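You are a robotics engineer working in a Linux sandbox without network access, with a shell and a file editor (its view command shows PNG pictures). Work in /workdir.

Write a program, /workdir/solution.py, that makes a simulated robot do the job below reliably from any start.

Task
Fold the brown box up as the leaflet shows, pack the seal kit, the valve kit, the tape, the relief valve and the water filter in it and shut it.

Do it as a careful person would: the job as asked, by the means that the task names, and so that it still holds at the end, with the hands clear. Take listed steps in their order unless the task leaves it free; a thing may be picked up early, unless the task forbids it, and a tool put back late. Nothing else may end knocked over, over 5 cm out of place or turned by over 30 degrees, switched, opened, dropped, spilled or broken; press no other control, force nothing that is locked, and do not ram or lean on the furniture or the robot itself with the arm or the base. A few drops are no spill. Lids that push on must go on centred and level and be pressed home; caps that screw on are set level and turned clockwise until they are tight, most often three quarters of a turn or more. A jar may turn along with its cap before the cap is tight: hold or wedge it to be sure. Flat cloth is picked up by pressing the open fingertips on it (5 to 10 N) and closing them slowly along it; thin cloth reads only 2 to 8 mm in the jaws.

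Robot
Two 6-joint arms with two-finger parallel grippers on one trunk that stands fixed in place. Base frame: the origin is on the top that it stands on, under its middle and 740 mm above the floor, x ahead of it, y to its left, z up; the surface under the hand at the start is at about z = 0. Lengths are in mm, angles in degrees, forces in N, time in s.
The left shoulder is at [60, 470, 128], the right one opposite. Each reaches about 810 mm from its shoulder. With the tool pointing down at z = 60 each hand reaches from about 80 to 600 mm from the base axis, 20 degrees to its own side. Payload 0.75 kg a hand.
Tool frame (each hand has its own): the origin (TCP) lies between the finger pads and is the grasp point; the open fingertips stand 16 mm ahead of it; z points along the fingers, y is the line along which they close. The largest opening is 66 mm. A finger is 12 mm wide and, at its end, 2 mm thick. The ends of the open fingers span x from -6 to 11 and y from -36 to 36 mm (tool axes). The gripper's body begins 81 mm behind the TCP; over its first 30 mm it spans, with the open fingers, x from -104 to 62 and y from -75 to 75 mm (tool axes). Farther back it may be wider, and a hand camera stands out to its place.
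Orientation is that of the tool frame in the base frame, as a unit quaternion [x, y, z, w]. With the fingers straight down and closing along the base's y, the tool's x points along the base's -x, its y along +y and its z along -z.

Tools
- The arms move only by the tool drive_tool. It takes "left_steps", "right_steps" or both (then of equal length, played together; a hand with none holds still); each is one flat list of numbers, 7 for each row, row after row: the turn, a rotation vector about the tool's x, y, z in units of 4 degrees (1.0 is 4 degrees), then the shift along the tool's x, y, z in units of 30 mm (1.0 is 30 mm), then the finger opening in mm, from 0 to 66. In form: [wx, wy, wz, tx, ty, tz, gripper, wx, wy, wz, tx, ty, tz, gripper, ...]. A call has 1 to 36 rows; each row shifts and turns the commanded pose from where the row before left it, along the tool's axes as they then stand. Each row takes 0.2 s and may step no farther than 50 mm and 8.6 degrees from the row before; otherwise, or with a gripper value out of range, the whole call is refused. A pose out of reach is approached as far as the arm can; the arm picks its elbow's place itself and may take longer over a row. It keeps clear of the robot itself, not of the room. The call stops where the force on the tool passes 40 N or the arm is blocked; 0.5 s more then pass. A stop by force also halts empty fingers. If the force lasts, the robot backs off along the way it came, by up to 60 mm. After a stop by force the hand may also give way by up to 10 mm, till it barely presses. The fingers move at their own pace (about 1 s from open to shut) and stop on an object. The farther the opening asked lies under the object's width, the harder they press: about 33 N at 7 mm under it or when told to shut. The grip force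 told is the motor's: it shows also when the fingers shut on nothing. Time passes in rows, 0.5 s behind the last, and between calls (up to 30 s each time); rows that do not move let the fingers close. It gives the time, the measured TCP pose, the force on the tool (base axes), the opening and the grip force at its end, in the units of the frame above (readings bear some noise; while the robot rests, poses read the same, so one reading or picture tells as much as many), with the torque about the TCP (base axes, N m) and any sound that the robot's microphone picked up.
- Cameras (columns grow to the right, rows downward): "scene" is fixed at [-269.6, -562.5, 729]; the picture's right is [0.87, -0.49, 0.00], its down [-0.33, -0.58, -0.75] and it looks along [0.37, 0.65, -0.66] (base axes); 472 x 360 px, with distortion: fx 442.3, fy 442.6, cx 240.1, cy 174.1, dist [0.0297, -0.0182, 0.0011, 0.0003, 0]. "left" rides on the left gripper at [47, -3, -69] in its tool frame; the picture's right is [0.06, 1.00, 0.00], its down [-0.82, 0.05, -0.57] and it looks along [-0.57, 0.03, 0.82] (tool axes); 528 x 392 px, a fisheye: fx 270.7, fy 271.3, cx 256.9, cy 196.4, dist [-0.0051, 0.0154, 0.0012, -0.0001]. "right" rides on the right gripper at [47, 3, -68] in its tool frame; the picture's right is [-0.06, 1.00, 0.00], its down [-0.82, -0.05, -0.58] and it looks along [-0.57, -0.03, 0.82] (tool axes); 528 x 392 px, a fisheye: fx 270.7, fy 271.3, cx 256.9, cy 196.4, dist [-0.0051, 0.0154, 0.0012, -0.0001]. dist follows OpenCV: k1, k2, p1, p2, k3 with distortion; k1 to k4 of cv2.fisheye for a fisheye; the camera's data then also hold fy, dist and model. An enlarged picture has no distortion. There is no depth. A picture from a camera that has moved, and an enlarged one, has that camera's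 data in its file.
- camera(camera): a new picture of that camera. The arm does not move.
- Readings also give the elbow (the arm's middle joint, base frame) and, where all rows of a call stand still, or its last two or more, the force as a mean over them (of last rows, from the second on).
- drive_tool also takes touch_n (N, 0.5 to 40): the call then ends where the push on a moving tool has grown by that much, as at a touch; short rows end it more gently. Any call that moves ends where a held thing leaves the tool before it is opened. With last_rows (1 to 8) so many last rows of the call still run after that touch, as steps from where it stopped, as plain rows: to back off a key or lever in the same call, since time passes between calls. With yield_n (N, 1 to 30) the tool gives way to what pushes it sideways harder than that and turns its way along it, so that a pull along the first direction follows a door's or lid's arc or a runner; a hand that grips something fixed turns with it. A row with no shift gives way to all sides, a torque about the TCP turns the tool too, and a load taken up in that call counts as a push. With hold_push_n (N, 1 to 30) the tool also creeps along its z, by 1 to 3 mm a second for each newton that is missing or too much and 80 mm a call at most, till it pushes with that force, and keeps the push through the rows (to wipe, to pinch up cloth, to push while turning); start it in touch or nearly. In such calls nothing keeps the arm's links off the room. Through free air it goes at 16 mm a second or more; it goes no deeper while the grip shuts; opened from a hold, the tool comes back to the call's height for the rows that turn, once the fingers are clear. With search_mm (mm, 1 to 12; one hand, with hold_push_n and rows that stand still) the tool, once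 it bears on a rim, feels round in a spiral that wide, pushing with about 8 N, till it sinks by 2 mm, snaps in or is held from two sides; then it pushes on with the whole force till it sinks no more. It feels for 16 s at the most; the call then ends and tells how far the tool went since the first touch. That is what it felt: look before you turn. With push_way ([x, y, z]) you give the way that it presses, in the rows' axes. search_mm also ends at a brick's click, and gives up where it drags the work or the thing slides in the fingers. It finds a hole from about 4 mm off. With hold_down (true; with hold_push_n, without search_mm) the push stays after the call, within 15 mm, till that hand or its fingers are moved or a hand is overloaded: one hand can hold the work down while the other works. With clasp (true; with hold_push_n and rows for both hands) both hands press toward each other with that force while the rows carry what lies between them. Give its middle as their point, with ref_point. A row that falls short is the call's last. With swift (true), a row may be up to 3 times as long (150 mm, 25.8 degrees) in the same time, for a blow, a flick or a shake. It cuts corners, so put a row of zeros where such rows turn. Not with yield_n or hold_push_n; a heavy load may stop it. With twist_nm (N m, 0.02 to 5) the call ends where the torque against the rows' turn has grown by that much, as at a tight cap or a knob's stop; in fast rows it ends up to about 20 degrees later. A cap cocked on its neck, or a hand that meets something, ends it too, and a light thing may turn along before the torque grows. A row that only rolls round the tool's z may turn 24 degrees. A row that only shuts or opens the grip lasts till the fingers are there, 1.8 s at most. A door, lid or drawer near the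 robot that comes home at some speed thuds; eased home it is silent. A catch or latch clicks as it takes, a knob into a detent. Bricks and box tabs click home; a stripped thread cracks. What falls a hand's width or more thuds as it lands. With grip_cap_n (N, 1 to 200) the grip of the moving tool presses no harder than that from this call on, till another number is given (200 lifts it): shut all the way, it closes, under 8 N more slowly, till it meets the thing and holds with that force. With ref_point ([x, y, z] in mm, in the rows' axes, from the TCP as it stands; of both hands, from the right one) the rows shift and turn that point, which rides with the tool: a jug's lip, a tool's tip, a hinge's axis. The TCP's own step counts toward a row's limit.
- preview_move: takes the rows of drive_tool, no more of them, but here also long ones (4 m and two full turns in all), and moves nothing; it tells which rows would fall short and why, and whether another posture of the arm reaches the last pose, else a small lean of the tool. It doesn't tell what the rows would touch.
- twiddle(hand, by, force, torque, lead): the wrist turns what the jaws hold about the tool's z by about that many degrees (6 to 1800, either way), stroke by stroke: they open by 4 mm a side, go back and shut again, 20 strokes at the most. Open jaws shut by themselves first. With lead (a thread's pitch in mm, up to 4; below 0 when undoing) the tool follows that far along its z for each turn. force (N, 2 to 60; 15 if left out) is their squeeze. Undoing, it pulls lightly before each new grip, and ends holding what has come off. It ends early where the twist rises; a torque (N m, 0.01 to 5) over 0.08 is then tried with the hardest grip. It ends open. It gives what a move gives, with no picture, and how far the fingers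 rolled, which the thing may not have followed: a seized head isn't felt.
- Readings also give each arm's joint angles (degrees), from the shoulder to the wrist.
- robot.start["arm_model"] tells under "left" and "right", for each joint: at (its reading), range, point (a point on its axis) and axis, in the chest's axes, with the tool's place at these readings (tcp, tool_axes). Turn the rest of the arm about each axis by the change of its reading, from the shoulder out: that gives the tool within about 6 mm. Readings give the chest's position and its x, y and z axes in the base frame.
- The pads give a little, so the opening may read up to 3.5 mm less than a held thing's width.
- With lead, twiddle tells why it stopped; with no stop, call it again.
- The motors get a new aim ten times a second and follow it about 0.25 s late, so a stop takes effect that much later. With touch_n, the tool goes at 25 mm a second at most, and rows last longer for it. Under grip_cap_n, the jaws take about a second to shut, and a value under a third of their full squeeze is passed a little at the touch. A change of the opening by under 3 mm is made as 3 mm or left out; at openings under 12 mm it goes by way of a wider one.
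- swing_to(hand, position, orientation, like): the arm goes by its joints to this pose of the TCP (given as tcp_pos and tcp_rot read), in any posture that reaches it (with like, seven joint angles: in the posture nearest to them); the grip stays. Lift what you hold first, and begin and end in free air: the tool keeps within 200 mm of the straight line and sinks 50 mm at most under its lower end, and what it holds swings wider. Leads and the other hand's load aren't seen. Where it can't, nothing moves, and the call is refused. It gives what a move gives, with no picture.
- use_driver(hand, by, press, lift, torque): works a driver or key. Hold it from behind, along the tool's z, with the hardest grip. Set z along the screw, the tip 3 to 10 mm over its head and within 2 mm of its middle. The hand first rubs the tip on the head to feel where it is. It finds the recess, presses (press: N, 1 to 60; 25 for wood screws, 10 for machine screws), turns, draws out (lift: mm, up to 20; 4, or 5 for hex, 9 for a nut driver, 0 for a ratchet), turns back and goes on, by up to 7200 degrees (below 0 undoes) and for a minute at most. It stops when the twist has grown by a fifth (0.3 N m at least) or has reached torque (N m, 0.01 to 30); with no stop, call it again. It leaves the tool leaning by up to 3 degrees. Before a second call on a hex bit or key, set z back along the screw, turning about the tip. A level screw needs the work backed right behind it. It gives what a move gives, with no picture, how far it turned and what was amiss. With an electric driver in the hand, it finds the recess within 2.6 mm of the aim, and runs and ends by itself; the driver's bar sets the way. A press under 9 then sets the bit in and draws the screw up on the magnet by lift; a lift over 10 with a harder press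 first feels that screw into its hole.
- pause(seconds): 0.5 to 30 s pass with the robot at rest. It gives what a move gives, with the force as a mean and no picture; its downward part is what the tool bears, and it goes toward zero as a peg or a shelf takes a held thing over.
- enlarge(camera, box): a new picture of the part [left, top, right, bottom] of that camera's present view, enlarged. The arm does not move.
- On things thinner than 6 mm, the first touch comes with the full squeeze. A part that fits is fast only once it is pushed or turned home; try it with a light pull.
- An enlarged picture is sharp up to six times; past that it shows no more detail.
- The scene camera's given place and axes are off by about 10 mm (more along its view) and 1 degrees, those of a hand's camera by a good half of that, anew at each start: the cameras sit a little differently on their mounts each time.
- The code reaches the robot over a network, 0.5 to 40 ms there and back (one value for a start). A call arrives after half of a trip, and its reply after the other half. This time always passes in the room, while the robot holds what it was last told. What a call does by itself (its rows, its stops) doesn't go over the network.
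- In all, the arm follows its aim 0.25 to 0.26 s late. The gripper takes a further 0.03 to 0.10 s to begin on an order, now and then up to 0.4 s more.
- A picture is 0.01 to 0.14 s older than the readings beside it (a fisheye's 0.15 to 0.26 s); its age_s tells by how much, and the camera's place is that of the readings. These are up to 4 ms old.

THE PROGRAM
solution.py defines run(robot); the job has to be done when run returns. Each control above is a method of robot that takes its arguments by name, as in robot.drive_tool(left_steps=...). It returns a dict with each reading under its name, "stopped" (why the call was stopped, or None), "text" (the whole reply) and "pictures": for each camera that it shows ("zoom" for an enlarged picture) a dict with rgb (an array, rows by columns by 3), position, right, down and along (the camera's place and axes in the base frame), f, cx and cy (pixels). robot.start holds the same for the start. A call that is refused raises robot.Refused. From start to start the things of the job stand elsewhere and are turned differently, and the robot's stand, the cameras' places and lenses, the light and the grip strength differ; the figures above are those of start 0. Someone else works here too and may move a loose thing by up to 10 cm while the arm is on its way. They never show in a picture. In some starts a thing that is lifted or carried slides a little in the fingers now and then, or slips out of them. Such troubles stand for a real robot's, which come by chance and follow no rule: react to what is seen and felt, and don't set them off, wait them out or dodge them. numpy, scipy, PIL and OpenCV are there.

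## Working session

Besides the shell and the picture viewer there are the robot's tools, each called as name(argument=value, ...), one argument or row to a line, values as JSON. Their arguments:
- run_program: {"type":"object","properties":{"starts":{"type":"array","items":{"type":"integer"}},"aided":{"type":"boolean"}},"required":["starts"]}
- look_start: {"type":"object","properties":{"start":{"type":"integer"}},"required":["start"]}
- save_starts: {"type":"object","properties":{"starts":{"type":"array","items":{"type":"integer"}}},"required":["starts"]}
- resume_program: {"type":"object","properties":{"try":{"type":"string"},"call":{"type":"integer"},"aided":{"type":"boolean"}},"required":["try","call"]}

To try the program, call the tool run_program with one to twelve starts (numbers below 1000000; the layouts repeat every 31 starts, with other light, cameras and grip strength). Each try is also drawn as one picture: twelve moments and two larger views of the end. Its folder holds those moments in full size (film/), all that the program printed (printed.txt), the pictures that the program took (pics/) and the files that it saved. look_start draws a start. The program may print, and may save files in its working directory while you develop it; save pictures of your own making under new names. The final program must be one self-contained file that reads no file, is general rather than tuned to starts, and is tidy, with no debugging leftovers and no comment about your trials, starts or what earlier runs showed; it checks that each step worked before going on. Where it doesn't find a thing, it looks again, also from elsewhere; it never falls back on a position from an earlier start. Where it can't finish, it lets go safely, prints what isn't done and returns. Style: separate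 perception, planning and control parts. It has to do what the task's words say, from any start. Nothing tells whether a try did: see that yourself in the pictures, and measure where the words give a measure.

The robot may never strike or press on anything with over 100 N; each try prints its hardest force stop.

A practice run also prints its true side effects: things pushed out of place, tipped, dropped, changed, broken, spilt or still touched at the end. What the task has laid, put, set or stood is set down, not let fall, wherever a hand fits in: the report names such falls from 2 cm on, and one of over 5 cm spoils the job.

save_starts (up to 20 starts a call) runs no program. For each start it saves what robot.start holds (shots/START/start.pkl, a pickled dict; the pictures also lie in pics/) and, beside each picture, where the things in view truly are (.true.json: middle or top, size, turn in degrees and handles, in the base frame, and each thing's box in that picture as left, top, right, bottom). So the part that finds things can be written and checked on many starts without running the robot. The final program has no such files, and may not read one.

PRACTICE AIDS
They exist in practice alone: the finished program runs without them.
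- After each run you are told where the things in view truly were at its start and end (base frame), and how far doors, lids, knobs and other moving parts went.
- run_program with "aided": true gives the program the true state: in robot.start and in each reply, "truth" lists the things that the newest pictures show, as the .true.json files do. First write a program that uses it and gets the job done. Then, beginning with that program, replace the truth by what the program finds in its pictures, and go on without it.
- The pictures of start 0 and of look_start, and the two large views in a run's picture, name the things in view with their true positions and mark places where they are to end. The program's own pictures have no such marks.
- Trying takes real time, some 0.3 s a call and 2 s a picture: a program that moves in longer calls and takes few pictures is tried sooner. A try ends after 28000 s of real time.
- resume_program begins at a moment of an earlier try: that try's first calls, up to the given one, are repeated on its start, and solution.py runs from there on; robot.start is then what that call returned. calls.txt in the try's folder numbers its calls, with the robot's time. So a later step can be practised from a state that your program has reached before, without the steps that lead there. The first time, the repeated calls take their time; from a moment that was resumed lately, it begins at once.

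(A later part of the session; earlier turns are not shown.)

```bash
cd /workdir && cat src/e_planning.py
```

```text
# ======================================================================================
# Planning
# ======================================================================================

AMPLE = 18.0        # more free space than this round an arm counts for nothing
RANDOM = np.random.default_rng(0)


@dataclass(frozen=True)
class Aim:
    """The tool's point `contact` is to be at `point`, pushing with `force`; gap None keeps the grip.

    `box` is how the box stands by then, where the hand changes that.
    """
    point: np.ndarray
    tool: np.ndarray
    gap: float = None
    force: np.ndarray = field(default_factory=ZERO.copy)
    contact: np.ndarray = field(default_factory=TIP.copy)
    speed: float = None
    box: Box = None

    @property
    def tcp(self):
        return self.point - self.tool @ self.contact

    def moved(self, shift, **changes):
        """The same aim shifted, and without force or speed of its own unless they are given."""
        return replace(self, **{"point": self.point + shift, "force": ZERO, "speed": None, **changes})

    def backed(self, by, **changes):
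        """The same aim drawn back along the fingers."""
        return self.moved(-by * self.tool[:, 2], **changes)


def posture(roll, lean=0.0, toward=0.0):
    """The downward tool, rolled about the vertical, its fingers then leant toward a bearing."""
    return turn(turn(Z, toward) @ -Y, lean) @ turn(Z, roll) @ DOWN


def segment_distance(points, start, end):
    share = np.clip((points - start) @ (end - start) / ((end - start) ** 2).sum(), 0, 1)
    return np.linalg.norm(points - start - share[..., None] * (end - start), axis=-1)


def mast_distance(points):
    return np.minimum(segment_distance(points, vec(0, 0, 60), vec(-170, 0, 700)) - 36,
                      np.maximum(np.hypot(points[..., 0], points[..., 1]) - 48, points[..., 2] - 55))


@dataclass
class Room:
    """What stands on the table, as far as it is known."""
    shoulders: list
    box: Box
    leaflet: Placed = None
    board: Placed = None
    doubt: float = 0.0      # how far leaflet and board may be from where they are taken to be

    def distance(self, points):
        """Distance from everything that must not be touched: camera mast, leaflet and spares."""
        return np.minimum(self.things_distance(points), mast_distance(points))

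    def holds(self, place):
        """Whether a place lies within the walls of the box."""
        return (np.abs(self.box.local(place.at(0, 0, 0))[:2]) < (95, 72)).all()

    def level(self, place):
        """The height of what a thing at this place lies on."""
        on_board = (np.abs(self.board.local(place.at(0, 0, 0))) < BOARD).all()
        return CARD if self.holds(place) else BOARD[2] * on_board

    def things_distance(self, points):
        nearest = np.full(points.shape[:-1], 1e3)
        if self.leaflet:
            local = self.leaflet.local(points)
            face = (local - vec(0, -LEAFLET[1], 0)) @ unit(vec(0, -LEAFLET[2], LEAFLET[1] + LEAFLET_TOP))
            nearest = np.minimum(nearest, np.maximum(block_distance(local, LEAFLET * vec(-1, -1, 0), LEAFLET), face))
        for size in (BOARD, LOAD) if self.board else ():
            nearest = np.minimum(nearest, block_distance(self.board.local(points), size * vec(-1, -1, 0), size))
        return nearest - self.doubt

    def plinth_distance(self, points):
        """Distance from the arms' own turrets and base plates."""
        nearest = np.full(points.shape[:-1], 1e3)
        for shoulder in self.shoulders:
            local = points - shoulder * vec(1, 1, 0)
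            nearest = np.minimum.reduce([
                nearest, segment_distance(local, ZERO, shoulder * Z) - 66, np.linalg.norm(points - shoulder, axis=-1) - 86,
                np.maximum(np.hypot(local[..., 0], local[..., 1]) - 108, local[..., 2] - 20),
                block_distance(local, vec(-200, -55, 0), vec(0, 55, 65))])
        return nearest


class Planner:
    """Finds postures and ways for one arm among the things on the table and the other arm."""

    def __init__(self, arm, room, other_balls=None):
        self.arm, self.room, self.other_balls = arm, room, other_balls

    def clearance(self, q, gap, box=None, spared=None):
        """Free space round the arm for each row of joint angles.

        With `spared`, the fingers are at work: they may touch the table and all panels but those.
        """
        centres, radii = self.arm.balls(np.atleast_2d(q), gap)
        box, fingers = box or self.room.box, 2 * len(FINGER_BALLS)
        free = np.minimum(centres[..., 2], box.distance(centres))
        if spared is not None:
            free[:, :fingers] = box.distance(centres[:, :fingers], spared) + 8
        free = np.minimum.reduce([free, self.room.distance(centres), mast_distance(self.arm.as_read(centres)) - 3])
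        free[:, :-LINK_BALLS] = np.minimum(free, self.room.plinth_distance(centres))[:, :-LINK_BALLS]
        if self.other_balls:
            between = cdist(centres.reshape(-1, 3), self.other_balls[0]) - self.other_balls[1]
            free = np.minimum(free, between.min(1).reshape(free.shape) - 5)
        return (free - radii).min(1)

    def ease(self, q):
        """For each row of joint angles, a penalty for awkward joints, in mm of free space."""
        room = self.arm.kinematics.room(q)
        awkward = np.maximum(12 - room, 0) + np.maximum(30 - q[:, 4], 0) + np.maximum(50 - q[:, 2], 0)
        return np.where((room < 2) | (q[:, 4] < 12), -100.0, -0.2 * awkward - 0.01 * np.abs(q[:, 3]))

    def assess(self, motions, boxes, spared=()):
        """For motions of equally many aims: their merits, and the balls that the arm sweeps."""
        count = len(motions[0])
        q = self.arm.joints_for([aim for motion in motions for aim in motion])
        merits = self.ease(q).reshape(-1, count).min(1)
        q = q.reshape(-1, count, 6)
        merits -= 100 * (np.abs(np.diff(q, axis=1)).max((1, 2), initial=0) > 120)
        merits -= 0.01 * np.abs(q[:, 0] - self.arm.q).sum(1)
        free, swept = np.full(len(motions), AMPLE), []
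        for k, aim in enumerate(motions[0]):
            gap = self.arm.gap if aim.gap is None else aim.gap
            for box in [aim.box] if aim.box else boxes:
                free = np.minimum(free, self.clearance(q[:, k], gap, box, spared))
            swept.append(self.arm.balls(q[:, k], gap))
        return merits + free, np.concatenate([c for c, _ in swept], 1), np.concatenate([r for _, r in swept])

    def route(self, goal, gap):
        """Joint angles to pass through on a free way to the goal, or None."""
        start = self.arm.q
        if self.clearance(goal, gap)[0] < -3:
            return None
        needed = min(25.0, self.clearance([start, goal], gap).min() - 2)
        ways = [[start, goal]]
        lifts = (0, 40, 90, 160, 240)
        for before, after in itertools.product(lifts, lifts):
            ways.append([start, self.raised(start, before), self.raised(goal, after), goal])
        for _ in range(150):
            between = np.array([self.raised(start, RANDOM.uniform(0, 120)), self.raised((start + goal) / 2, 120),
                                self.raised(goal, RANDOM.uniform(0, 120))])
            between += RANDOM.normal(size=(3, 6)) * np.outer((0.2, 1, 0.2), (20, 25, 25, 15, 25, 30))
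            ways.append([start, *between, goal])
        ways.sort(key=lambda way: np.linalg.norm(np.diff(way, axis=0) * vec(1, 1, 1, .3, .4, .2), axis=1).sum())
        best, most = None, -np.inf
        for way in ways:
            q = np.vstack([np.linspace(a, b, 2 + int(np.abs((b - a) * vec(1, 1, 1, .5, .5, .3)).max() / 2.5))
                           for a, b in zip(way, way[1:])])
            if self.arm.kinematics.room(q).min() < min(0, self.arm.kinematics.room(start)):
                continue
            if self.clearance(q[::5], gap).min() > most and self.clearance(q, gap).min() > most:
                best, most = way, self.clearance(q, gap).min()
                if most >= needed:
                    break
        return best if most >= min(needed, 4) else None

    def raised(self, q, height):
        """The same wrist angles with the wrist so much higher."""
        tcp, tool = self.arm.kinematics.forward(q)
        higher = self.arm.kinematics.inverse(tcp + height * Z, tool, q)
        if self.arm.kinematics.room(higher) > 2 and higher[4] > 12:
            return higher
        return q - vec(0, height / 10, 0, 0, 0, 0)

    def lookouts(self, targets, distances, count):
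        """Free postures from which the hand's camera sees one of the targets."""
        place, axes = self.arm.mount
        gaze = axes @ unit(vec(0, -0.3, 1))     # above the fingers, which fill the picture's foot
        aims = []
        for _ in range(count):
            target = targets[RANDOM.integers(len(targets))]
            away = target - self.arm.kinematics.shoulder
            bearing = atan2(away[1], away[0])
            tool = posture(bearing + RANDOM.uniform(-110, 110), RANDOM.uniform(0, 50),
                           bearing + RANDOM.uniform(-130, 130))
            aims.append(Aim(target, tool, contact=place + RANDOM.uniform(*distances) * gaze))
        q = self.arm.joints_for(aims)
        steep = np.array([(aim.tool @ gaze)[2] < -0.6 for aim in aims])
        q = q[steep & (self.arm.kinematics.room(q) > 10) & (q[:, 4] > 22) & (np.abs(q[:, 3]) < 70)]
        if not len(q) or self.clearance(q, OPEN).max() <= 35:
            raise Trouble(f"the {self.arm.hand} hand has nowhere to look from")
        return q[self.clearance(q, OPEN) > 35]


def spread_out(postures, count):
    """So many of the postures as unlike each other as can be, in the order of their roll."""
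    scaled = postures * vec(2, 2, 2, 1.5, 1.5, 0.5)
    chosen = [np.linalg.norm(scaled - scaled.mean(0), axis=1).argmin()]
    while len(chosen) < min(count, len(postures)):
        chosen.append(cdist(scaled, scaled[chosen]).min(1).argmax())
    return sorted(postures[chosen], key=lambda q: q[5])


def best_pair(first, second):
    """Merit and indices of the best motions of two arms that keep clear of each other."""
    (merits, centres, radii), (other_merits, other_centres, other_radii) = first, second
    others = np.argsort(-other_merits)[:300]
    best = -np.inf, 0, 0
    for index in np.argsort(-merits)[:12]:
        apart = (cdist(other_centres[others].reshape(-1, 3), centres[index]) - radii).min(1)
        apart = np.minimum((apart.reshape(len(others), -1) - other_radii).min(1) - 5, AMPLE)
        parts = np.array([np.full(len(others), merits[index]), other_merits[others], apart])
        total = parts.min(0) + 0.3 * (parts.mean(0) - parts.min(0))
        best = max(best, (total.max(), index, others[total.argmax()]))
    note("pair", round(best[0], 1), round(merits[best[1]], 1), round(other_merits[best[2]], 1))
    return best


def facing(fingers, closing):
    """The tool whose fingers point one way and close along another."""
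    return np.column_stack([np.cross(closing, fingers), closing, fingers])


def across(box, panel, lean, side):
    """The tool that closes across a panel's crease, its fingers leaning toward the box's middle."""
    outward = box.axes @ vec(*PANELS[panel].outward, 0)
    return facing(-Z * cos(lean) - outward * sin(lean), side * (outward * cos(lean) - Z * sin(lean)))


def pressing_aims(box, spots, shoulder):
    """Ways to press the base down with both open fingertips at one of the spots."""
    aims = []
    for spot, lean, aside, roll in itertools.product(spots, (10, 22, 34, 46), range(-75, 76, 25), (0, 180)):
        point = box.point("base", spot) + 4.75 * sin(lean) * Z
        toward = atan2(*(point - shoulder)[1::-1]) + aside
        aims.append(Aim(point, posture(toward + roll, lean, toward), OPEN))
    return aims


def lever(crease, spot):
    return (spot - PANELS[crease].spot(0, 0)) @ vec(*PANELS[crease].outward, 0)


def lifting_aims(box, crease, panel, edge, side, angle, squeeze, lean=12):
    """One open finger is set on the table at a point of a panel's edge, pressed against it and taken up with it."""
    start, outward = box.point(panel, edge), box.axes @ vec(*PANELS[panel].outward, 0)
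    contact = TIP + side * OPEN / 2 * Y + start[2] / cos(lean + 6) * vec(0, 0.1 * side, -1)
    down = Aim(start, across(box, panel, lean, side), OPEN, -7 * Z - squeeze[0] * outward, contact, 10)
    aims = [down.moved((6 + start[2] * sin(lean + 6)) * outward, force=-10 * Z, speed=15), down]
    for bend in np.linspace(0, angle - box.angles[crease], 9)[1:]:
        bent = box.folded({crease: box.angles[crease] + bend})
        out, inner = bent.directions(panel)
        force = (min(1, bend / 20) * 0.8 * PANELS[crease].moment / lever(crease, edge) * inner
                 - np.interp(bend, (5, angle - box.angles[crease]), squeeze) * out)
        aims.append(replace(down, point=bent.point(panel, edge), force=force, speed=15 + 2 * start[2]))
    return aims


def pushing_aim(box, panel, along, side, lean, gap, force, overlap=14):
    """The back of a finger behind a panel's free edge."""
    out, inner = box.directions(panel)
    edge, tool = box.point(panel, PANELS[panel].spot(PANELS[panel].width(along), along)), across(box, panel, lean, side)
    back = -tool[:, 2] * cos(22) - side * tool[:, 1] * sin(22)
    up = back if back @ inner > 0 else out
    overlap = min(overlap, (edge[2] - 1) / max(up[2], 0.01))
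    return Aim(edge - overlap * up, tool, gap, force, TIP - (gap / 2 + 1.3) * side * Y, box=box)


def folding_aims(box, panel, along, side, angle):
    """Shut fingers take a panel from where it stands round to the angle."""
    start, push, aims = box.angles[panel], PANELS[panel].moment / (PANELS[panel].width(along) - 10), []
    for now in np.linspace(start, angle, 10):
        bent = box.folded({panel: now})
        out, inner = bent.directions(panel)
        force = push * ((min(1, (now - start) / 25) + max(0, now - 135) / 16) * inner - max(0, 1.6 - now / 50) * out)
        aims.append(pushing_aim(bent, panel, along, side, min(22, 11 + now / 6), 0.0, force))
    return aims


def rolling_aims(box, side):
    """One finger pushes the front wall up and takes the inner wall over and down; the other closes in behind."""
    aims = []
    for share in np.linspace(0, 1, 6):
        bent = box.folded({"front": box.angles["front"] * (1 - share) + 86 * share})
        aims.append(pushing_aim(bent, "inner", 0, side, 14, min(OPEN, 20 + 80 * share), 2 * share * bent.directions("inner")[1]))
    for bend in range(155, int(max(14, min(box.angles["rim"] + box.angles["inner"], 120))), -10)[::-1]:
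        rim = min(max(bend / 2, bend - 13), 96)
        bent = box.folded({"front": 88, "rim": rim, "inner": bend - rim})
        gap = min(OPEN, box.local(bent.point("inner", PANELS["inner"].spot(42, 0)))[1] + 92 + (155 - bend) / 3)
        force = (np.interp(bend, (15, 75, 115, 155), (3, 6, 9, 7)) * bent.directions("inner")[1]
                 + np.interp(bend, (75, 115, 155), (-3, 0, -4)) * Z)
        aims.append(pushing_aim(bent, "inner", 0, side, 14 - bend / 13, gap, force, min(14, 20 - bend / 13)))
    return aims


def latching_aim(box, side, lean):
    """The fingers squeeze the double wall. As they lean further, they lift its tabs across the base."""
    return Aim(box.at(0, -75, 14), across(box, "front", lean, side), 0.0)


def pinching_aims(box, panel, spots, inward, leans=(0, -15, 15, -30, 30)):
    """Ways to take a panel between the fingertips at one of the spots, coming in along `inward`."""
    rotation = box.frames[panel][0]
    return [Aim(box.point(panel, spot + CARD / 2 * Z), rotation @ facing(turn(Z, lean) @ inward, side * Z), 26.0)
            for spot, lean, side in itertools.product(spots, leans, (1, -1))]


def carried(aim, box, there, panel="base"):
    """The aim of a hand that holds a panel, once the box has got there."""
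    (rotation, shift), (new_rotation, new_shift) = box.frames[panel], there.frames[panel]
    change = new_rotation @ rotation.T
    return Aim(change @ (aim.point - shift) + new_shift, change @ aim.tool, contact=aim.contact, box=there)


def passing(box, angles, count):
    """So many stages of the box on its way to these angles, from how it stands on."""
    return [box.folded({name: box.angles[name] + share * (angle - box.angles[name]) for name, angle in angles.items()})
            for share in np.linspace(0, 1, count)]


def creasing_aims(box, wing, side, lean):
    """The fingers come down beside a raised wing, sweep it inward astride the lid and squeeze it flat."""
    out = PANELS[wing].outward[0]
    tool = box.frames["lid"][0] @ facing(turn(Z, -lean * out) @ -Y, side * Z)
    aims = [Aim(box.point("lid", vec(out * x, 255, z)), tool, gap, -push * out * box.axes @ X, speed=20 if push else 60)
            for x, z, gap, push in ((143, 7, 44, 0), (125, 7, 44, 0), (92, 8, 44, 4), (90, 7, 22, 3), (89, 3, 0, 2))]
    return [aims[0].backed(32)] + aims


def drawing_aims(box, along, index, bend):
    """The flap of the rocked box is pinched, bent up a little, and drawn round the back crease as the box comes level.

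    The pull keeps the lid's own crease straight until the back wall stands. A little bend is then put into it,
    which leaves the lid steep enough for the hand to get at its wings.
    """
    start = box.folded({"flap": bend})
    grip = pinching_aims(start, "flap", [vec(along, 312, 0)], -Y, (0, -20, 20, -40, 40))[index]
    stages = passing(start, {"back": 88, "lid": max(box.angles["lid"], 12), "flap": -8}, 10)
    stages += passing(stages[-1], {"back": 90, "lid": 29, "flap": -18}, 3)[1:]
    aims = [carried(grip, start, there.tipped(-box.tip * level, "front"), "flap")
            for there, level in zip(stages[1:], (0, 0.1, 0.2, 0.4, 0.6, 0.8, 1, 1, 1, 1, 1))]
    return [replace(grip, gap=OPEN)] + [replace(aim, force=pull * aim.box.directions("lid")[0])
                                        for aim, pull in zip(aims, [4] * 9 + [1, 0])]


def lowering_aims(boxes, side, lean, tilt):
    """One finger pushes the lid over from behind. The other comes down behind the back wall and keeps the box there."""
    aims = []
    for box in boxes:
        slope = box.lid_slope
        reach = np.interp(slope, (90, 130, 146, 154, 165, 180), (131, 62, 57, 62, 58, 56))
        force = np.interp(slope, (55, 100), (0, 250)) / reach * box.directions("lid")[1]
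        aim = pushing_aim(box, "lid", 0, side, np.interp(slope, (50, 100, 135), (lean, 24, 35)),
                          np.interp(slope, (90, 125), (0, OPEN)), force, 153 - reach)
        aims.append(replace(aim, tool=turn(aim.tool[:, 1], side * tilt) @ aim.tool))
    return aims


def tucking_aims(boxes, tool):
    """The tip of the shut fingers on the flap's outer face."""
    return [Aim(np.maximum(box.point("flap", vec(0, 316, -2)), (-np.inf, -np.inf, 64)), tool, 50.0, box=box,
                force=(box.angles["flap"] - boxes[0].angles["flap"]) / 9 * box.directions("flap")[1]) for box in boxes]


def taking_aim(place, z, side, gap, shoulder):
    """The hand across a thing's length, its fingertips just off the surface at height z.

    Close to its own shoulder the hand leans away from it.
    """
    away = (place.at(0, 0, 0) - shoulder) * vec(1, 1, 0)
    lean = np.clip((184 - np.linalg.norm(away)) / 1.6, 0, 14)
    tool = turn(np.cross(Z, unit(away)), lean) @ facing(-Z, side * place.axes @ Y)
    return Aim(place.at(0, 0, z + max(4.0, 1 + abs(tool[2, 1]) * gap / 2)), tool, gap)


def footprint(name, place, fingers=0.0):
    """Points over a spare, and so far out to both sides of its middle."""
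    length, width, _ = SPARES[name].size
    spots = [(x * length, y * width) for x in np.linspace(-0.5, 0.5, 5) for y in np.linspace(-0.5, 0.5, 4)]
    return np.array([place.at(x, y, 0) for x, y in spots + [(0, side * (width / 2 + fingers)) for side in (1, -1)]])


def wall_room(name, place):
    """How far a spare at this place of the box's frame is out of the way of walls, wings and flap."""
    return -block_distance(footprint(name, place), vec(-89, -66, -99), vec(89, 75, 99)).max()


def free_berth(name, packed):
    """The spare's own berth, or the nearest free place if another one has come to lie there."""
    def merit(place):
        points = footprint(name, place, 7)
        free = [block_distance(there.local(points), -vec(*SPARES[other].size) / 2, vec(*SPARES[other].size) / 2).min()
                for other, there in packed.items()]
        return min(3, wall_room(name, place), *free) - 0.02 * place.off(own)

    own = SPARES[name].berth
    if merit(own) > 0:
        return own
    return max((Placed(*place) for place in itertools.product(range(-60, 61, 6), range(-40, 49, 6), (0, 90))), key=merit)


def sliding_room(room, box, places, rising):
    """Free space round the box for each row of x, y and yaw.

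    Flat card slides under the robot's feet: only the `rising` panels have to be clear of those.
    """
    points = box.local(EDGES.place(box)[0][::4])
    high = np.isin(np.array(list(PANELS))[EDGES.panel[::4]], rising)
    points = np.einsum("nij,pj->npi", turn(Z, places[:, 2]), points) + (places * vec(1, 1, 0))[:, None]
    return np.minimum.reduce([room.things_distance(points).min(1) + 4, room.distance(points[:, high]).min(1),
                              room.plinth_distance(points[:, high]).min(1), np.full(len(places), 14)])


def berth(room, wish, rising):
    """A place near the wished one where the box is clear of things."""
    place = vec(wish.x, wish.y, wish.yaw)
    best = place
    for step, count in ((vec(5, 5, 2), 7), (vec(1.5, 1.5, 0.5), 3)):
        places = best + step * np.array(list(itertools.product(range(-count, count + 1), repeat=3)))
        free = sliding_room(room, wish, places, rising)
        best = places[(free - 0.15 * np.linalg.norm((places - place) * vec(1, 1, 3), axis=1)).argmax()]
    note("berth", best, round(sliding_room(room, wish, best[None], rising)[0]))
    return replace(wish, x=best[0], y=best[1], yaw=best[2])


def flat_berth(room, wish, side):
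    """A place near the wished one where the flat blank is clear of things and a hand fits in beside its side."""
    def merit(box):
        return min(0, room.things_distance(EDGES.place(box)[0]).min() - 16,
                   room.things_distance(box.point(side, PANELS[side].ring)).min() - 52) - 0.2 * box.off(wish)

    return max((wish.moved(vec(x, y, 0)) for x in range(-48, 13, 4) for y in range(-30, 31, 6)), key=merit)


def sliding_way(room, goal, rising):
    """The places to slide the box through on the freest way to the goal."""
    start, end = (vec(box.x, box.y, box.yaw) for box in (room.box, goal))
    middles = start + (end - start) * np.array(list(itertools.product((0.5, 0, 1, 1.5), (0.5, 0.1, 0.9), (0.5, 0, 1, 1.5))))
    free = [sliding_room(room, goal, np.r_[np.linspace(start, middle, 8), np.linspace(middle, end, 8)], rising).min()
            for middle in middles]
    middle = middles[np.argmax(np.round(free))]
    note("way", middle, round(max(free)))
    return [replace(goal, x=middle[0], y=middle[1], yaw=middle[2]), goal]
```

```bash
cd /workdir && cat dry.py dryall.sh mk.sh log.sh dev/dbg.py dev/e.py; cat /tmp/t4.py
```

```text
import sys,os
exec(open('/workdir/dev/off.py').read())
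exec(compile(open('/workdir/solution.py').read(),'/workdir/solution.py','exec'))
_d='/tmp/dry'+os.environ.get('D',''); os.makedirs(_d,exist_ok=True); os.chdir(_d)
class R:
    class Refused(Exception): pass
    def __init__(s,st):
        s.start=st; s.r=dict(st); s.K={h:Kinematics(st['arm_model'][h],vec(*st['chest position'])) for h in('left','right')}; s.c={}
    def put(s,h,p,Rm,q=None):
        K=s.K[h]; s.c[h]=p,Rm; q=K.inverse(p,Rm,np.array(q or s.r[h+'_joint angles'])[K.REAL_JOINTS]*K.signs); q=q+Arm.SAG*(K.weight_levers(q)@Arm.WEIGHTS); p,Rm=K.forward(q)
        s.r[h+'_tcp_pos']=list(p); s.r[h+'_tcp_rot']=list(Rotation.from_matrix(Rm).as_quat()); s.r[h+'_joint angles']=list(np.insert(q*K.signs,2,0))
    def out(s,t=0): s.r['time']+=t+.5; return dict(s.r,text='click click',stopped=None)
    def drive_tool(s,**k):
        n=0
        for h in('left','right'):
            for i,w in enumerate(np.reshape(k.get(h+'_steps',[]),(-1,7))):
                assert np.linalg.norm(w[:3])*4<8.6 and np.linalg.norm(w[3:6])*30<50
                p,Rm=s.c[h]; s.put(h,p+Rm@w[3:6]*30,Rm@from_rotvec(w[:3]*4)); s.r[h+'_finger_gap']=max(w[6],MING[0]); n=i+1
        return s.out(n*.2)
    def swing_to(s,hand,position,orientation,like=None):
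        s.put(hand,np.array(position),Rotation.from_quat(orientation).as_matrix(),like); return s.out(1)
    def pause(s,**k): return s.out()
    def camera(s,camera): return {'pictures':s.start['pictures']}
    def enlarge(s,**k): return {'pictures':{'zoom':s.start['pictures']['scene']}}
def _ready(c):
    c.room.box=box=true_box(); aided_room(c); c.back,c.front=sorted(c.arms.values(),key=lambda arm:-box.local(arm.kinematics.shoulder)[1])
    c.room.doubt=25
    for a in c.arms.values(): a.swing(Planner(a,c.room).raised(a.q,30))
    c.rest(); n=len(c.view_blank()); c.rest(); c.room.doubt=0
    if n<10: note('EXC views',n)
Cell.get_ready=_ready
def _find(c,name,*a):
    t=T[name]; return a[1] if a and c.room.holds(a[1]) else Placed(*t['centre'][:2],t['yaw']+(0 if 'kit' in name else 90))
Cell.find_spare=Cell.spot_spare=_find
if not os.path.exists('/tmp/layouts.pkl'): pickle.dump({k:{n:l[0][1] for n,l in v.items()} for k,v in layouts().items()},open('/tmp/layouts.pkl','wb'))
LAY=pickle.load(open('/tmp/layouts.pkl','rb'))
for k,p in {2:(-190,-7,89),11:(-198,13,88),16:(-205,-22,95)}.items(): LAY[k]['box leaflet']=dict(name='box leaflet',centre=[*p[:2],130],yaw=p[2])
checkpoint=lambda c,n: note('CHECKPOINT',n,round(c.link.readings['time']))
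DRY=True
_rb=Job.raise_back
def _drb(s): _rb(s); s.cell.room.box=s.box.folded({'back':float(os.environ.get('S',38)),'lid':float(os.environ.get('LID',13))}).moved(s.box.axes@Y*8)
Job.raise_back=_drb
MING=[5.5]; _pack=Job.pack
def _dpack(s,n): MING[0]=SPARES[n].size[1]; _pack(s,n); MING[0]=5.5
Job.pack=_dpack
for n in sys.argv[1:]:
    st,tr=shot(n); st['truth']=list(LAY[int(n)%31].values()); T.clear(); open('out.txt','w'); run(R(st))
    print('==',n,''.join(l[:200] for l in open('out.txt') if ' #' not in l or os.environ.get('V'))[-int(os.environ.get('L',1500)):])
#!/bin/bash
# dry-runs the given layouts (default all) and prints, per layout, the best pair merits, berths and any exception
cd /workdir; all=(${@:-$(seq 0 30)}); h=$(( (${#all[@]}+1)/2 ))
(D=a L=99999 python3 dry.py ${all[@]:0:$h} > /tmp/a.txt & D=b L=99999 python3 dry.py ${all[@]:$h} > /tmp/b.txt; wait)
cat /tmp/a.txt /tmp/b.txt | awk '/^==/{printf "\n%s:",$2} /^pair|^slide|^merit/{if($2>-50&&$2<'${M:-11}')printf " %s@%s",$2,s} /^CHECK/{s=$2} /^berth/{if($NF<14)printf " b%s",$NF} /^EXC|^TROUBLE/{printf " %s",substr($0,1,90)}' | grep -v ':$'; echo
cd /workdir; cat src/*.py dev/dbg.py dev/e.py > solution.py; rm -rf /tmp/inst; mkdir -m 777 /tmp/inst
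#!/bin/bash
# prints out.txt of every start of the newest run (or run $1)
cd /workdir; n=${1:-$(ls runs | tail -1 | cut -d_ -f1)}; date +%H:%M
for d in runs/${n}_*; do echo "### $d"; grep -v -E "${X:-^calib}" $d/out.txt | grep -E "${G:-.}" | cut -c1-${W:-170} | tail -${N:-60}; done

import pickle,time,os,traceback,builtins
np.set_printoptions(precision=1,suppress=True,linewidth=200)
VIEWS=[]; T={}; LOG=[]; CALLS=[0]; CELL=[None]; PICS=[]; SEEN=[]
def note(*a):
    with open('out.txt','a') as f: builtins.print(*a,file=f)
def _truth(r):
    if 'truth' in r: SEEN[:]=[t['name'].replace('brown box ','') for t in r['truth']]
    for t in r.get('truth',[]): T[t['name'].replace('brown box ','')]=t
_call=Link.call
def _dcall(self,name,**k):
    r=_call(self,name,**k); CALLS[0]+=1; _truth(r); c=CELL[0]
    if 'left_tcp_pos' in r:
        extra=[l for l in r['text'].split('\n') if l and not l.startswith(('time','left_','right_','chest','left joints','right joints','stops so far'))]
        if extra and 'DRY' not in globals(): note('  !',[e[:230] for e in extra])
        if c and name=='drive_tool': LOG.append({h:(a.read_joints(),a.kinematics.inverse(*a.commanded,a.q),a.lead.copy(),a.aim.force,a.kinematics.weight_levers(a.q),len(k.get(h+'_steps',[]))//7,a.read('wrist_force')) for h,a in c.arms.items()})
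    return r
Link.call=_dcall
def _wrapview(f):
    def g(self,*a,**k):
        v=f(self,*a,**k); d=dict(v.__dict__,maps={}); d['rgb']=np.round(v.rgb*np.minimum(1,255/np.maximum(v.rgb.max(-1,keepdims=True),1))).astype(np.uint8); b=self.room.box
        PICS.append((d,(b.x,b.y,b.yaw,dict(b.angles)),dict(T),list(SEEN),CALLS[0])); return v
    return g
Cell.look=_wrapview(Cell.look); Cell.zoom=_wrapview(Cell.zoom)
NAMES={'front':'front wall','rim':'wall top','inner':'inner wall','back':'back wall','flap':'lid flap','left wing':'left lid wing','right wing':'right lid wing'}
def true_angles(): return {n:T[NAMES.get(n,n)]['now'] for n in HINGES if NAMES.get(n,n) in T}
def true_box():
    b=T['brown box']; return Box(*b['centre'][:2],b['yaw']).folded(true_angles())
def short(n): return ''.join(w[0] for w in n.split()) if ' ' in n else n
def state():
    if 'brown box' not in T: return ''
    b=T['brown box']
    return f"[{b['centre'][0]:.0f} {b['centre'][1]:.0f} {b['yaw']:.0f}"+(f" t{b['tilt']}" if b.get('tilt') else '')+"] "+' '.join(f"{short(n)}{'=' if NAMES.get(n,n) in SEEN else '~'}{a:.0f}" for n,a in true_angles().items() if abs(a)>.5 and not(true_angles().get('inner',0)>85 and n in STANDING+FRONT and abs(a-90)<3))
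def show(arm,tag='',only=None):
    c=CELL[0]; B=c.box; s=state()
    if only: s=' '.join(w for w in s.split() if w[0] in '[-0123456789t' or w.replace('~','=').split('=')[0] in only.split())
    f=lambda v:' '.join(f'{x:.1f}' for x in v)
    note(f"{str(tag):6} #{CALLS[0]} {arm.hand[0]} ({f(B.local(arm.pose(arm.aim.contact).point))}) e({f(arm.miss()@B.axes)}) F({' '.join(f'{x:.0f}' for x in vec(*arm.read('wrist_force'))@B.axes)}) g{arm.read('finger_gap'):.0f}",s)
def key(r): return '_'.join(f'{v:.0f}' for v in r['left_tcp_pos']+r['right_tcp_pos'])
def _plain(o):
    if type(o).__module__==Box.__module__: return {'__c':type(o).__name__,'d':{k:_plain(v) for k,v in o.__dict__.items() if k not in('link','front','back','frames','maps')}}
    if isinstance(o,dict): return {k:_plain(v) for k,v in o.items()}
    if isinstance(o,list): return [_plain(v) for v in o]
    return o
def _live(o):
    if isinstance(o,dict) and '__c' in o:
        x=object.__new__(globals()[o['__c']]); x.__dict__.update({k:_live(v) for k,v in o['d'].items()}); return x
    if isinstance(o,dict): return {k:_live(v) for k,v in o.items()}
    if isinstance(o,list): return [_live(v) for v in o]
    return o
def checkpoint(c,name):
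    r=c.link.call('pause',seconds=0.5); note('CHECKPOINT',name,'call',CALLS[0],'t',r['time'],state())
    os.makedirs('/tmp/ck',exist_ok=True)
    pickle.dump((name,CALLS[0],_plain(c),c.front.hand,dict(T),np.r_[r['left_tcp_pos'],r['right_tcp_pos'],r['time']]),open(f"/tmp/ck/{r['time']:.1f}_{key(r)}.pkl",'wb'))
def restore(robot):
    import glob
    r=robot.start; k=np.r_[r['time'],r['left_tcp_pos'],r['right_tcp_pos']]
    f=min(glob.glob('/tmp/ck/*.pkl'),key=lambda f:np.abs(np.array([float(x) for x in f[8:-4].split('_')])-k).sum()-1e-6*os.path.getmtime(f))
    name,CALLS[0],p,fh,t,_=pickle.load(open(f,'rb')); T.update(t); c=_live(p); c.link=Link(robot)
    for a in c.arms.values(): a.link=c.link; c.link.arms.append(a); a.load=None
    c.scene.maps={}; c.front=c.arms[fh]; c.back=c.other(c.front); note('RESUMED',name,f,k); return c,name
def aided_room(c):
    for n,a in(('box leaflet','leaflet'),('spares board','board')):
        if n in T: setattr(c.room,a,Placed(*T[n]['centre'][:2],T[n]['yaw']))
    if c.room.leaflet is None and abs(wrap(c.box.yaw))<90: c.room.leaflet=Placed(385,85,-90)
def run(robot):
    t=time.time(); _truth(robot.start)
    try:
        if robot.start['time']<1: c,name=Cell(robot),None
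        else: c,name=restore(robot)
        CELL[0]=c; exp(c,name)
    except Exception: note('EXC',' < '.join(f'{f.name}:{f.lineno}' for f in traceback.extract_tb(__import__('sys').exc_info()[2])[::-1]),traceback.format_exc().strip().split(chr(10))[-1])
    finally:
        pickle.dump((LOG,PICS),open('log.pkl','wb')); note('real',round(time.time()-t),'cpu',round(time.process_time()),state())
def setup(c):
    c.get_ready(); c.off=vec(c.box.x,c.box.y,c.box.yaw)-vec(*T['brown box']['centre'][:2],T['brown box']['yaw']) if T else None
    note('ready',c.off,*[(a,vec(*astuple(getattr(c.room,a)))-(vec(*T[n]['centre'][:2],T[n]['yaw']) if n in T else 0)) for n,a in(('box leaflet','leaflet'),('spares board','board'))])
    checkpoint(c,'cal')
def trace(t): note('TROUBLE',f'#{CALLS[0]}',str(t)[:90],'|',' < '.join(f.name for f in traceback.extract_tb(t.__traceback__)[:0:-1]),state())
from dataclasses import astuple
def inst():
    if 'DRY' in globals(): return int(os.environ.get('I',0))
    for i in range(99):
        try: os.mkdir(f'/tmp/inst/{i}'); note('instance',i); return i
        except FileExistsError: pass
_measure=Cell.measure
USE_TRUTH=False
def _dmeasure(c,doubtful=(),loose=(),*a,**k):
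    if 'DRY' in globals(): return
    r=_measure(c,doubtful,loose,*a,**k); b=c.box; ta=true_angles()
    if not T: return note(f"meas #{CALLS[0]} t{c.link.readings['time']:.0f}",vec(b.x,b.y,b.yaw),*[f"{short(n)} {b.angles[n]:.0f}" for n in (*doubtful,*loose)])
    d=vec(b.x,b.y,b.yaw)-vec(*T['brown box']['centre'][:2],T['brown box']['yaw'])-c.off; d[2]=wrap(d[2])
    note(f"meas #{CALLS[0]} t{c.link.readings['time']:.0f}",d,*[f"{short(n)} {b.angles[n]:.0f}/{ta.get(n,-99):.0f}" for n in (*doubtful,*loose)])
    bad={n:ta[n] for n in (*doubtful,*loose) if NAMES.get(n,n) in SEEN and abs(ta[n]-b.angles[n])>6}
    if USE_TRUTH and bad: note('  BAD',bad); c.room.box=b.folded(bad)
    return r
Cell.measure=_dmeasure
def go(c,at,upto=99):
    if at is None: setup(c)
    j=Job(c); first=0 if at in(None,'cal') else int(at[1:])+1 if at[0]=='s' else 99
    for i,st in enumerate(j.steps()):
        if first<=i<=upto: j.attempt(st); checkpoint(c,f's{i}')
    return j
def peek(c,arm,tag,at=(0,-40,30),w=380,only=None):
    c.zoom(c.box.at(*at),w); show(arm,tag,only)
def why(c,arm,m,box=None,spared=()):
    P=Planner(arm,c.room); box=box or c.box; out=[]
    for q,aim in zip(arm.joints_for(m),m):
        ce,ra=arm.balls(q,aim.gap or 0); nf=2*len(FINGER_BALLS)
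        box=aim.box or box; oc,orr=c.other(arm).balls()
        d={'other':(cdist(ce,oc)-orr).min(1)-5-ra,'thing':c.room.things_distance(ce)-ra,'room':c.room.distance(ce)-ra,'plinth':(c.room.plinth_distance(ce)-ra)[:-LINK_BALLS],'box':np.r_[box.distance(ce[:nf],spared)+8,box.distance(ce[nf:])]-ra,'table':np.r_[np.full(nf,99),ce[nf:,2]]-ra}
        k=min(d,key=lambda k:d[k].min()); e=P.ease(q[None])[0]
        out.append((f"{k}{d[k].argmin()}:{d[k].min():.0f}" if d[k].min()<18 else '.')+(f"/e{e:.0f}" if e<-2 else ''))
    note('why',arm.hand[0],*out)
_ts=Job.take_stand
def _dts(self,styles,motion,spots,press,boxes,spared,*a):
    if os.environ.get('WHY'):
        for s in styles[:int(os.environ['WHY'])]:
            for arm in(self.cell.back,self.cell.front): why(self.cell,arm,motion(s),boxes[0])
    return _ts(self,styles,motion,spots,press,boxes,spared,*a)
Job.take_stand=_dts
_ch=Cell.choose
def _dch(c,arm,styles,motion,spared=()):
    if os.environ.get('CH'):
        for s in styles[:int(os.environ['CH'])]: note(s); why(c,arm,motion(s),None,spared)
    return _ch(c,arm,styles,motion,spared)
Cell.choose=_dch
def exp(c,at):
    j=go(c,at,int(os.environ.get('UP',99)))
exec(open('/workdir/dev/ck.py').read())
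def note(*a): pass
def cell_for(n):
    st,tr=shot(n); st['truth']=list(LAY[n].values()); T.clear(); _truth(st); c=Cell(R(st)); CELL[0]=c; c.room.box=box=true_box(); aided_room(c)
    c.back,c.front=sorted(c.arms.values(),key=lambda arm:-box.local(arm.kinematics.shoulder)[1]); j=Job(c)
    j.expect({**{n:90 for n in STANDING},**j.LOCKED}); c.room.box=berth(c.room,j.station(175,30,5),HINGES); return c,j
def merits(c,box,name):
    stages,out=passing(box,{name:116},4),PANELS[name].outward[0]
    grips=[replace(g,gap=50.) for g in pinching_aims(box,name,[vec(out*134,257,0)],-Y,-out*vec(-8,0,6,13,25))]
    a=c.assess(c.back,[[g.backed(40)]+[carried(g,box,t,name) for t in stages] for g in grips],[box])[0].max()
    b2=box.folded({name:65}); b=c.assess(c.back,[creasing_aims(b2,name,s,l) for s in(1,-1) for l in(2,8)],[b2])[0].max()
    return min(a,b)
if __name__=='__main__':
  for n in map(int,sys.argv[1:]):
    c,j=cell_for(n); j.expect({'back':30,'lid':11}); b0=c.box; c.back.q=c.back.joints_for([c.resting(c.back)])[0]; print('==',n,vec(b0.x,b0.y,b0.yaw),vec(*astuple(c.room.leaflet)),vec(*astuple(c.room.board)))
    for yaw in (8,14,20,28):
        o=[]
        for x in(160,190):
            b=berth(c.room,j.station(x,10,yaw),HINGES)
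            o.append(f"({b.x:.0f},{b.y:.0f},{b.yaw:.0f}) r{sliding_room(c.room,b,vec(b.x,b.y,b.yaw)[None],HINGES)[0]:.0f} n{merits(c,b,j.near+' wing'):.0f} f{merits(c,b,j.far+' wing'):.0f}")
        print(*o,sep=' | ')
```

```bash
cd /workdir && sed -n 305,340p src/h_job.py; cat src/f_control.py
```

```text
    def raise_back(self):
        """Leaflet step 7. The front hand keeps hold of the box and rocks it, which takes the lid off the table."""
        cell, holder = self.cell, self.cell.front
        cell.travel({cell.back: cell.resting(cell.back)})
        hold, level = replace(self.take_front(), gap=None), self.box
        cell.room.box = level.tipped(-20, "front")
        try:
            holder.follow([carried(hold, level, self.box)], 15)
            show(holder, "rocked")
            self.draw_lid_up()
        except Trouble:
            cell.let_go(cell.back)
            cell.room.box = level
            raise
        finally:
            holder.follow([hold], 30)
        holder.grip(30)
        self.withdraw({holder: 70})
        cell.measure(["lid"], slack=8)
        if self.box.angles["back"] < 15 or self.box.lid_slope < 32:
            raise Trouble("the back wall does not stand")

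    def press_base(self):
        """The front hand holds the box down near its back wall, leaning out of the other hand's way."""
        cell, arm, box = self.cell, self.cell.front, self.box
        if arm.aim.force[2] < -20:
            return
        holds = [aim for aim in pressing_aims(box, [vec(0, 60, CARD)], arm.kinematics.shoulder)
                 if aim.tool[:, 2] @ box.axes @ Y > 0.33]
        hold = holds[cell.assess(arm, [[aim] for aim in holds], spared=HINGES)[0].argmax()]
        cell.approach({arm: hold.backed(40)})
        self.hold(arm, carried(hold, box, self.box), 31)
        cell.measure([], ["back", "lid"])

    def turn_panel(self, folder, name, grip, stages, seconds, resting):
        """Pinches a panel, takes it through the stages, holds it there and lets it go where it rests."""


# ======================================================================================
# Control
# ======================================================================================

class Link:
    """The calls to the robot, and its latest readings."""

    def __init__(self, robot):
        self.robot = robot
        self.readings = robot.start
        self.arms = []

    def call(self, name, **arguments):
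        try:
            reply = getattr(self.robot, name)(**arguments)
        except self.robot.Refused as refusal:
            raise Trouble(f"{name} was refused: {refusal}") from refusal
        if "left_tcp_pos" in reply:
            self.readings = reply
        return reply


class Arm:
    """Moves one hand to true poses, allowing for the errors, sag and friction of its soft joints."""

    WEIGHTS = vec(22.7, 14.2, 9.4, -1.7)                # N, to go with Kinematics.weight_levers
    SAG = vec(0, 0.14, 0.11, 0.3, 0.3, 0)               # degrees for each N m of weight
    GIVE = vec(0.7, 0.125, 0.135, 0.4, 0.8, 3.0)        # degrees for each N m of push
    LAG = vec(0.28, 0.38, 0.55, 0.18, 0.15, 0.35)       # degrees that friction holds a joint back
    LOADED_LAG = vec(0, 0.035, 0, 0, 0, 0)              # the same for each N m of weight

    def __init__(self, link, hand):
        self.link, self.hand = link, hand
        link.arms.append(self)
        start = link.readings
        self.kinematics = Kinematics(start["arm_model"][hand], vec(*start["chest position"]))
        self.errors = ArmErrors()
        tcp, tool = self.read_pose()
        camera = View(hand, start["pictures"][hand])
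        self.mount = (camera.position - tcp) @ tool, tool.T @ camera.axes
        self.gap, self.load = OPEN, None
        self.restart()

    def restart(self, tool=None):
        """Takes the arm as it stands. A stop leaves the robot commanding about that place, and the same `tool`."""
        self.q = self.joints()
        self.aim = self.pose()
        self.lead, self.bias = np.zeros(6), np.zeros(6)
        tcp, standing = self.command(self.q, ZERO, TIP)
        self.commanded = tcp, standing if tool is None else tool
        self.in_step = False

    def read(self, name):
        return self.link.readings[f"{self.hand}_{name}"]

    def read_pose(self):
        return vec(*self.read("tcp_pos")), Rotation.from_quat(self.read("tcp_rot")).as_matrix()

    def read_joints(self):
        rounded = np.array(self.read("joint angles"))[Kinematics.REAL_JOINTS] * self.kinematics.signs
        return self.kinematics.inverse(*self.read_pose(), rounded)

    def joints(self):
        return self.read_joints() + self.errors.joints

    def aim_of(self, q, contact=TIP):
        tcp, tool = self.kinematics.forward(q)
        return Aim(tcp + self.errors.base + tool @ contact, tool, contact=contact)

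    def pose(self, contact=TIP):
        """Where the hand truly is."""
        return self.aim_of(self.joints(), contact)

    def miss(self):
        """From the last aim to where its point truly is."""
        return self.pose(self.aim.contact).point - self.aim.point

    def joints_for(self, aims, near=None):
        return self.kinematics.inverse(np.array([aim.tcp for aim in aims]) - self.errors.base,
                                       np.array([aim.tool for aim in aims]), near)

    def balls(self, q=None, gap=None):
        centres, radii = arm_balls(self.kinematics, self.joints() if q is None else q,
                                   self.read("finger_gap") if gap is None else gap, self.load)
        return centres + self.errors.base, radii

    def as_read(self, points):
        """About where the robot itself takes these points of the arm to be."""
        shoulder = self.kinematics.shoulder
        return (points - self.errors.base - shoulder) @ turn(Z, self.errors.joints[0]) + shoulder

    def command(self, q, force, contact):
        """The pose to ask for so that the joints come to rest at q and push with the force."""
        weight = self.kinematics.weight_levers(q) @ self.WEIGHTS
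        return self.kinematics.forward(
            q - self.errors.joints - self.bias - self.SAG * weight
            + self.lead * (self.LAG + self.LOADED_LAG * np.abs(weight))
            + self.GIVE * self.kinematics.torques(q, contact, force))

    def advance(self, q, aim):
        """Takes one small step as commanded; gives its shift and turn in the tool's former axes."""
        self.lead = np.clip(self.lead + (q - self.q) / 0.08, -1, 1)
        self.q, self.aim = q, aim
        self.gap = self.gap if aim.gap is None else aim.gap
        (tcp, tool), self.commanded = self.commanded, self.command(q, aim.force, aim.contact)
        return (self.commanded[0] - tcp) @ tool, to_rotvec(tool.T @ self.commanded[1])

    def step_counts(self, aims, speed):
        """How many rows it takes from aim to aim at so many mm a second."""
        counts = []
        for last, aim in zip([self.aim] + aims, aims):
            pace = aim.speed or speed
            counts.append(1 + int(max(np.linalg.norm(aim.point - last.tcp - last.tool @ aim.contact) / (0.2 * pace),
                                      np.linalg.norm(to_rotvec(last.tool.T @ aim.tool)) / min(7.0, 0.3 * pace),
                                      np.linalg.norm(aim.force - last.force) / 6)))
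        return counts

    def steps_along(self, aims, speed=60.0, counts=None):
        """Steps that run straight from aim to aim."""
        steps = []
        for last, aim, count in zip([self.aim] + aims, aims, counts or self.step_counts(aims, speed)):
            start, twist = last.tcp + last.tool @ aim.contact, to_rotvec(last.tool.T @ aim.tool)
            for share in np.arange(1, count + 1) / count:
                steps.append(replace(aim, point=start + share * (aim.point - start),
                                     tool=last.tool @ from_rotvec(share * twist),
                                     force=last.force + share * (aim.force - last.force)))
        joints = self.joints_for(steps, self.q)
        if self.kinematics.room(joints).min() < min(0, self.kinematics.room(self.q)) - 1:
            raise Trouble(f"the {self.hand} arm does not reach")
        return list(zip(joints, steps))

    def steps_through(self, way, gap=None):
        """Steps that run through a list of joint angles, easing in and out."""
        way = np.array(way)
        change = np.abs(np.diff(way, axis=0))
        length = np.r_[0, np.cumsum(np.linalg.norm(change / vec(4.5, 5, 7, 8, 9, 8), axis=1) + 1e-6)]
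        pace = np.ones(int(length[-1]) + 3)
        pace[[0, -2, -1]] = 0.5, 0.6, 0.25
        along = np.cumsum(pace) / pace.sum() * length[-1]
        joints = np.array([np.interp(along, length, way[:, k]) for k in range(6)]).T
        return [(q, replace(self.aim_of(q), gap=gap)) for q in joints]

    def follow(self, aims, speed=60.0, rest=0, **options):
        return play({self: self.steps_along(aims, speed)}, rest, **options)

    def shift(self, by, speed=60.0, rest=0, **changes):
        return self.follow([self.aim.moved(by, **changes)], speed, rest)

    def grip(self, gap, **options):
        """Moves the fingers only; gives the opening that they come to."""
        play({self: [(self.q, replace(self.aim, gap=gap))]}, **options)
        return self.read("finger_gap")

    def trim(self):
        """In free air: takes what the joints are still off by into all further commands."""
        off = self.joints() - self.q
        self.bias = np.clip(self.bias + 0.8 * off, -1.5, 1.5)
        self.q = self.joints()

    def swing(self, q):
        """Goes there by the robot's own joint move, after which its command is known exactly."""
        self.lead, self.bias = np.sign(q - self.joints()), np.zeros(6)
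        tcp, tool = self.command(q, ZERO, TIP)
        like = np.insert(q * self.kinematics.signs, 2, 0)
        reply = self.link.call("swing_to", hand=self.hand, position=tcp.tolist(), like=like.tolist(),
                               orientation=Rotation.from_matrix(tool).as_quat().tolist())
        self.q, self.aim, self.commanded, self.in_step = q, self.aim_of(q), (tcp, tool), True
        if reply["stopped"]:
            self.restart()
            raise Trouble(reply["stopped"])


def play(steps, rest=0, leeway=12.0, **options):
    """Runs steps for one arm or for both together, then so many still rows; gives the replies' text.

    Card that comes free of the fingers stops both arms, and so does a row that falls short. The steps then
    go on, unless a load was lost or rows have fallen short by more than the leeway in all.
    """
    link, count = next(iter(steps)).link, max(map(len, steps.values())) + rest
    steps = {arm: own + own[-1:] * (count - len(own)) for arm, own in steps.items()}
    rows, step_of_row, states = {arm: [] for arm in steps}, [], []
    for index in range(count):
        moves = {arm: arm.advance(*own[index]) for arm, own in steps.items()}
        parts = 1 + int(max(max(np.linalg.norm(shift) / 48, np.linalg.norm(twist) / 8.4)
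                            for shift, twist in moves.values()))
        step_of_row += [index] * parts
        states.append([(arm.q, arm.aim, arm.lead, arm.gap, arm.commanded) for arm in link.arms])
        for arm, (shift, twist) in moves.items():
            rows[arm] += [[*(twist / parts / 4), *(shift / parts / 30 @ from_rotvec(twist * k / parts)), arm.gap]
                          for k in range(parts)]
    text = ""
    for first in range(0, len(step_of_row), 36):
        batch = {f"{arm.hand}_steps": np.ravel(own[first:first + 36]).tolist() for arm, own in rows.items()}
        reply = link.call("drive_tool", **batch, **options)
        text, stopped = text + reply["text"], reply["stopped"]
        if not stopped and "out of reach" not in reply["text"]:
            continue
        row = re.search(r"(?:stopped in|the arm can:) rows? (\d+)", reply["text"])
        index = step_of_row[:first + (int(row.group(1)) if row else 36)][-1]
        for arm, state in zip(link.arms, states[index]):
            arm.q, arm.aim, arm.lead, arm.gap, arm.commanded = state
            arm.in_step = False
        if stopped:
            left = {arm: steps[arm][index:] if arm in steps else [(arm.q, arm.aim)] for arm in link.arms}
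            for arm in link.arms:
                arm.restart(arm.commanded[1])
            if "left the tool" not in stopped:
                raise Trouble(stopped)
            if any(arm.load for arm in steps):
                raise Trouble("a thing has slipped from the fingers")
        else:
            left = {arm: own[index + 1:] for arm, own in steps.items() if index + 1 < count}
            short = re.search(r"short by ([\d.]+) mm and ([\d.]+)", reply["text"])
            leeway -= max(1.0, sum(map(float, short.groups()))) if short else 7
            if leeway < 0:
                raise Trouble("a move fell short")
        return text + (play(left, leeway=leeway) if left else "")
    return text


def together(ways, speed=60.0):
    """Takes both hands through equally many aims, so that they reach each pair at the same time."""
    counts = np.max([arm.step_counts(aims, speed) for arm, aims in ways.items()], 0).tolist()
    return play({arm: arm.steps_along(aims, counts=counts) for arm, aims in ways.items()})
```

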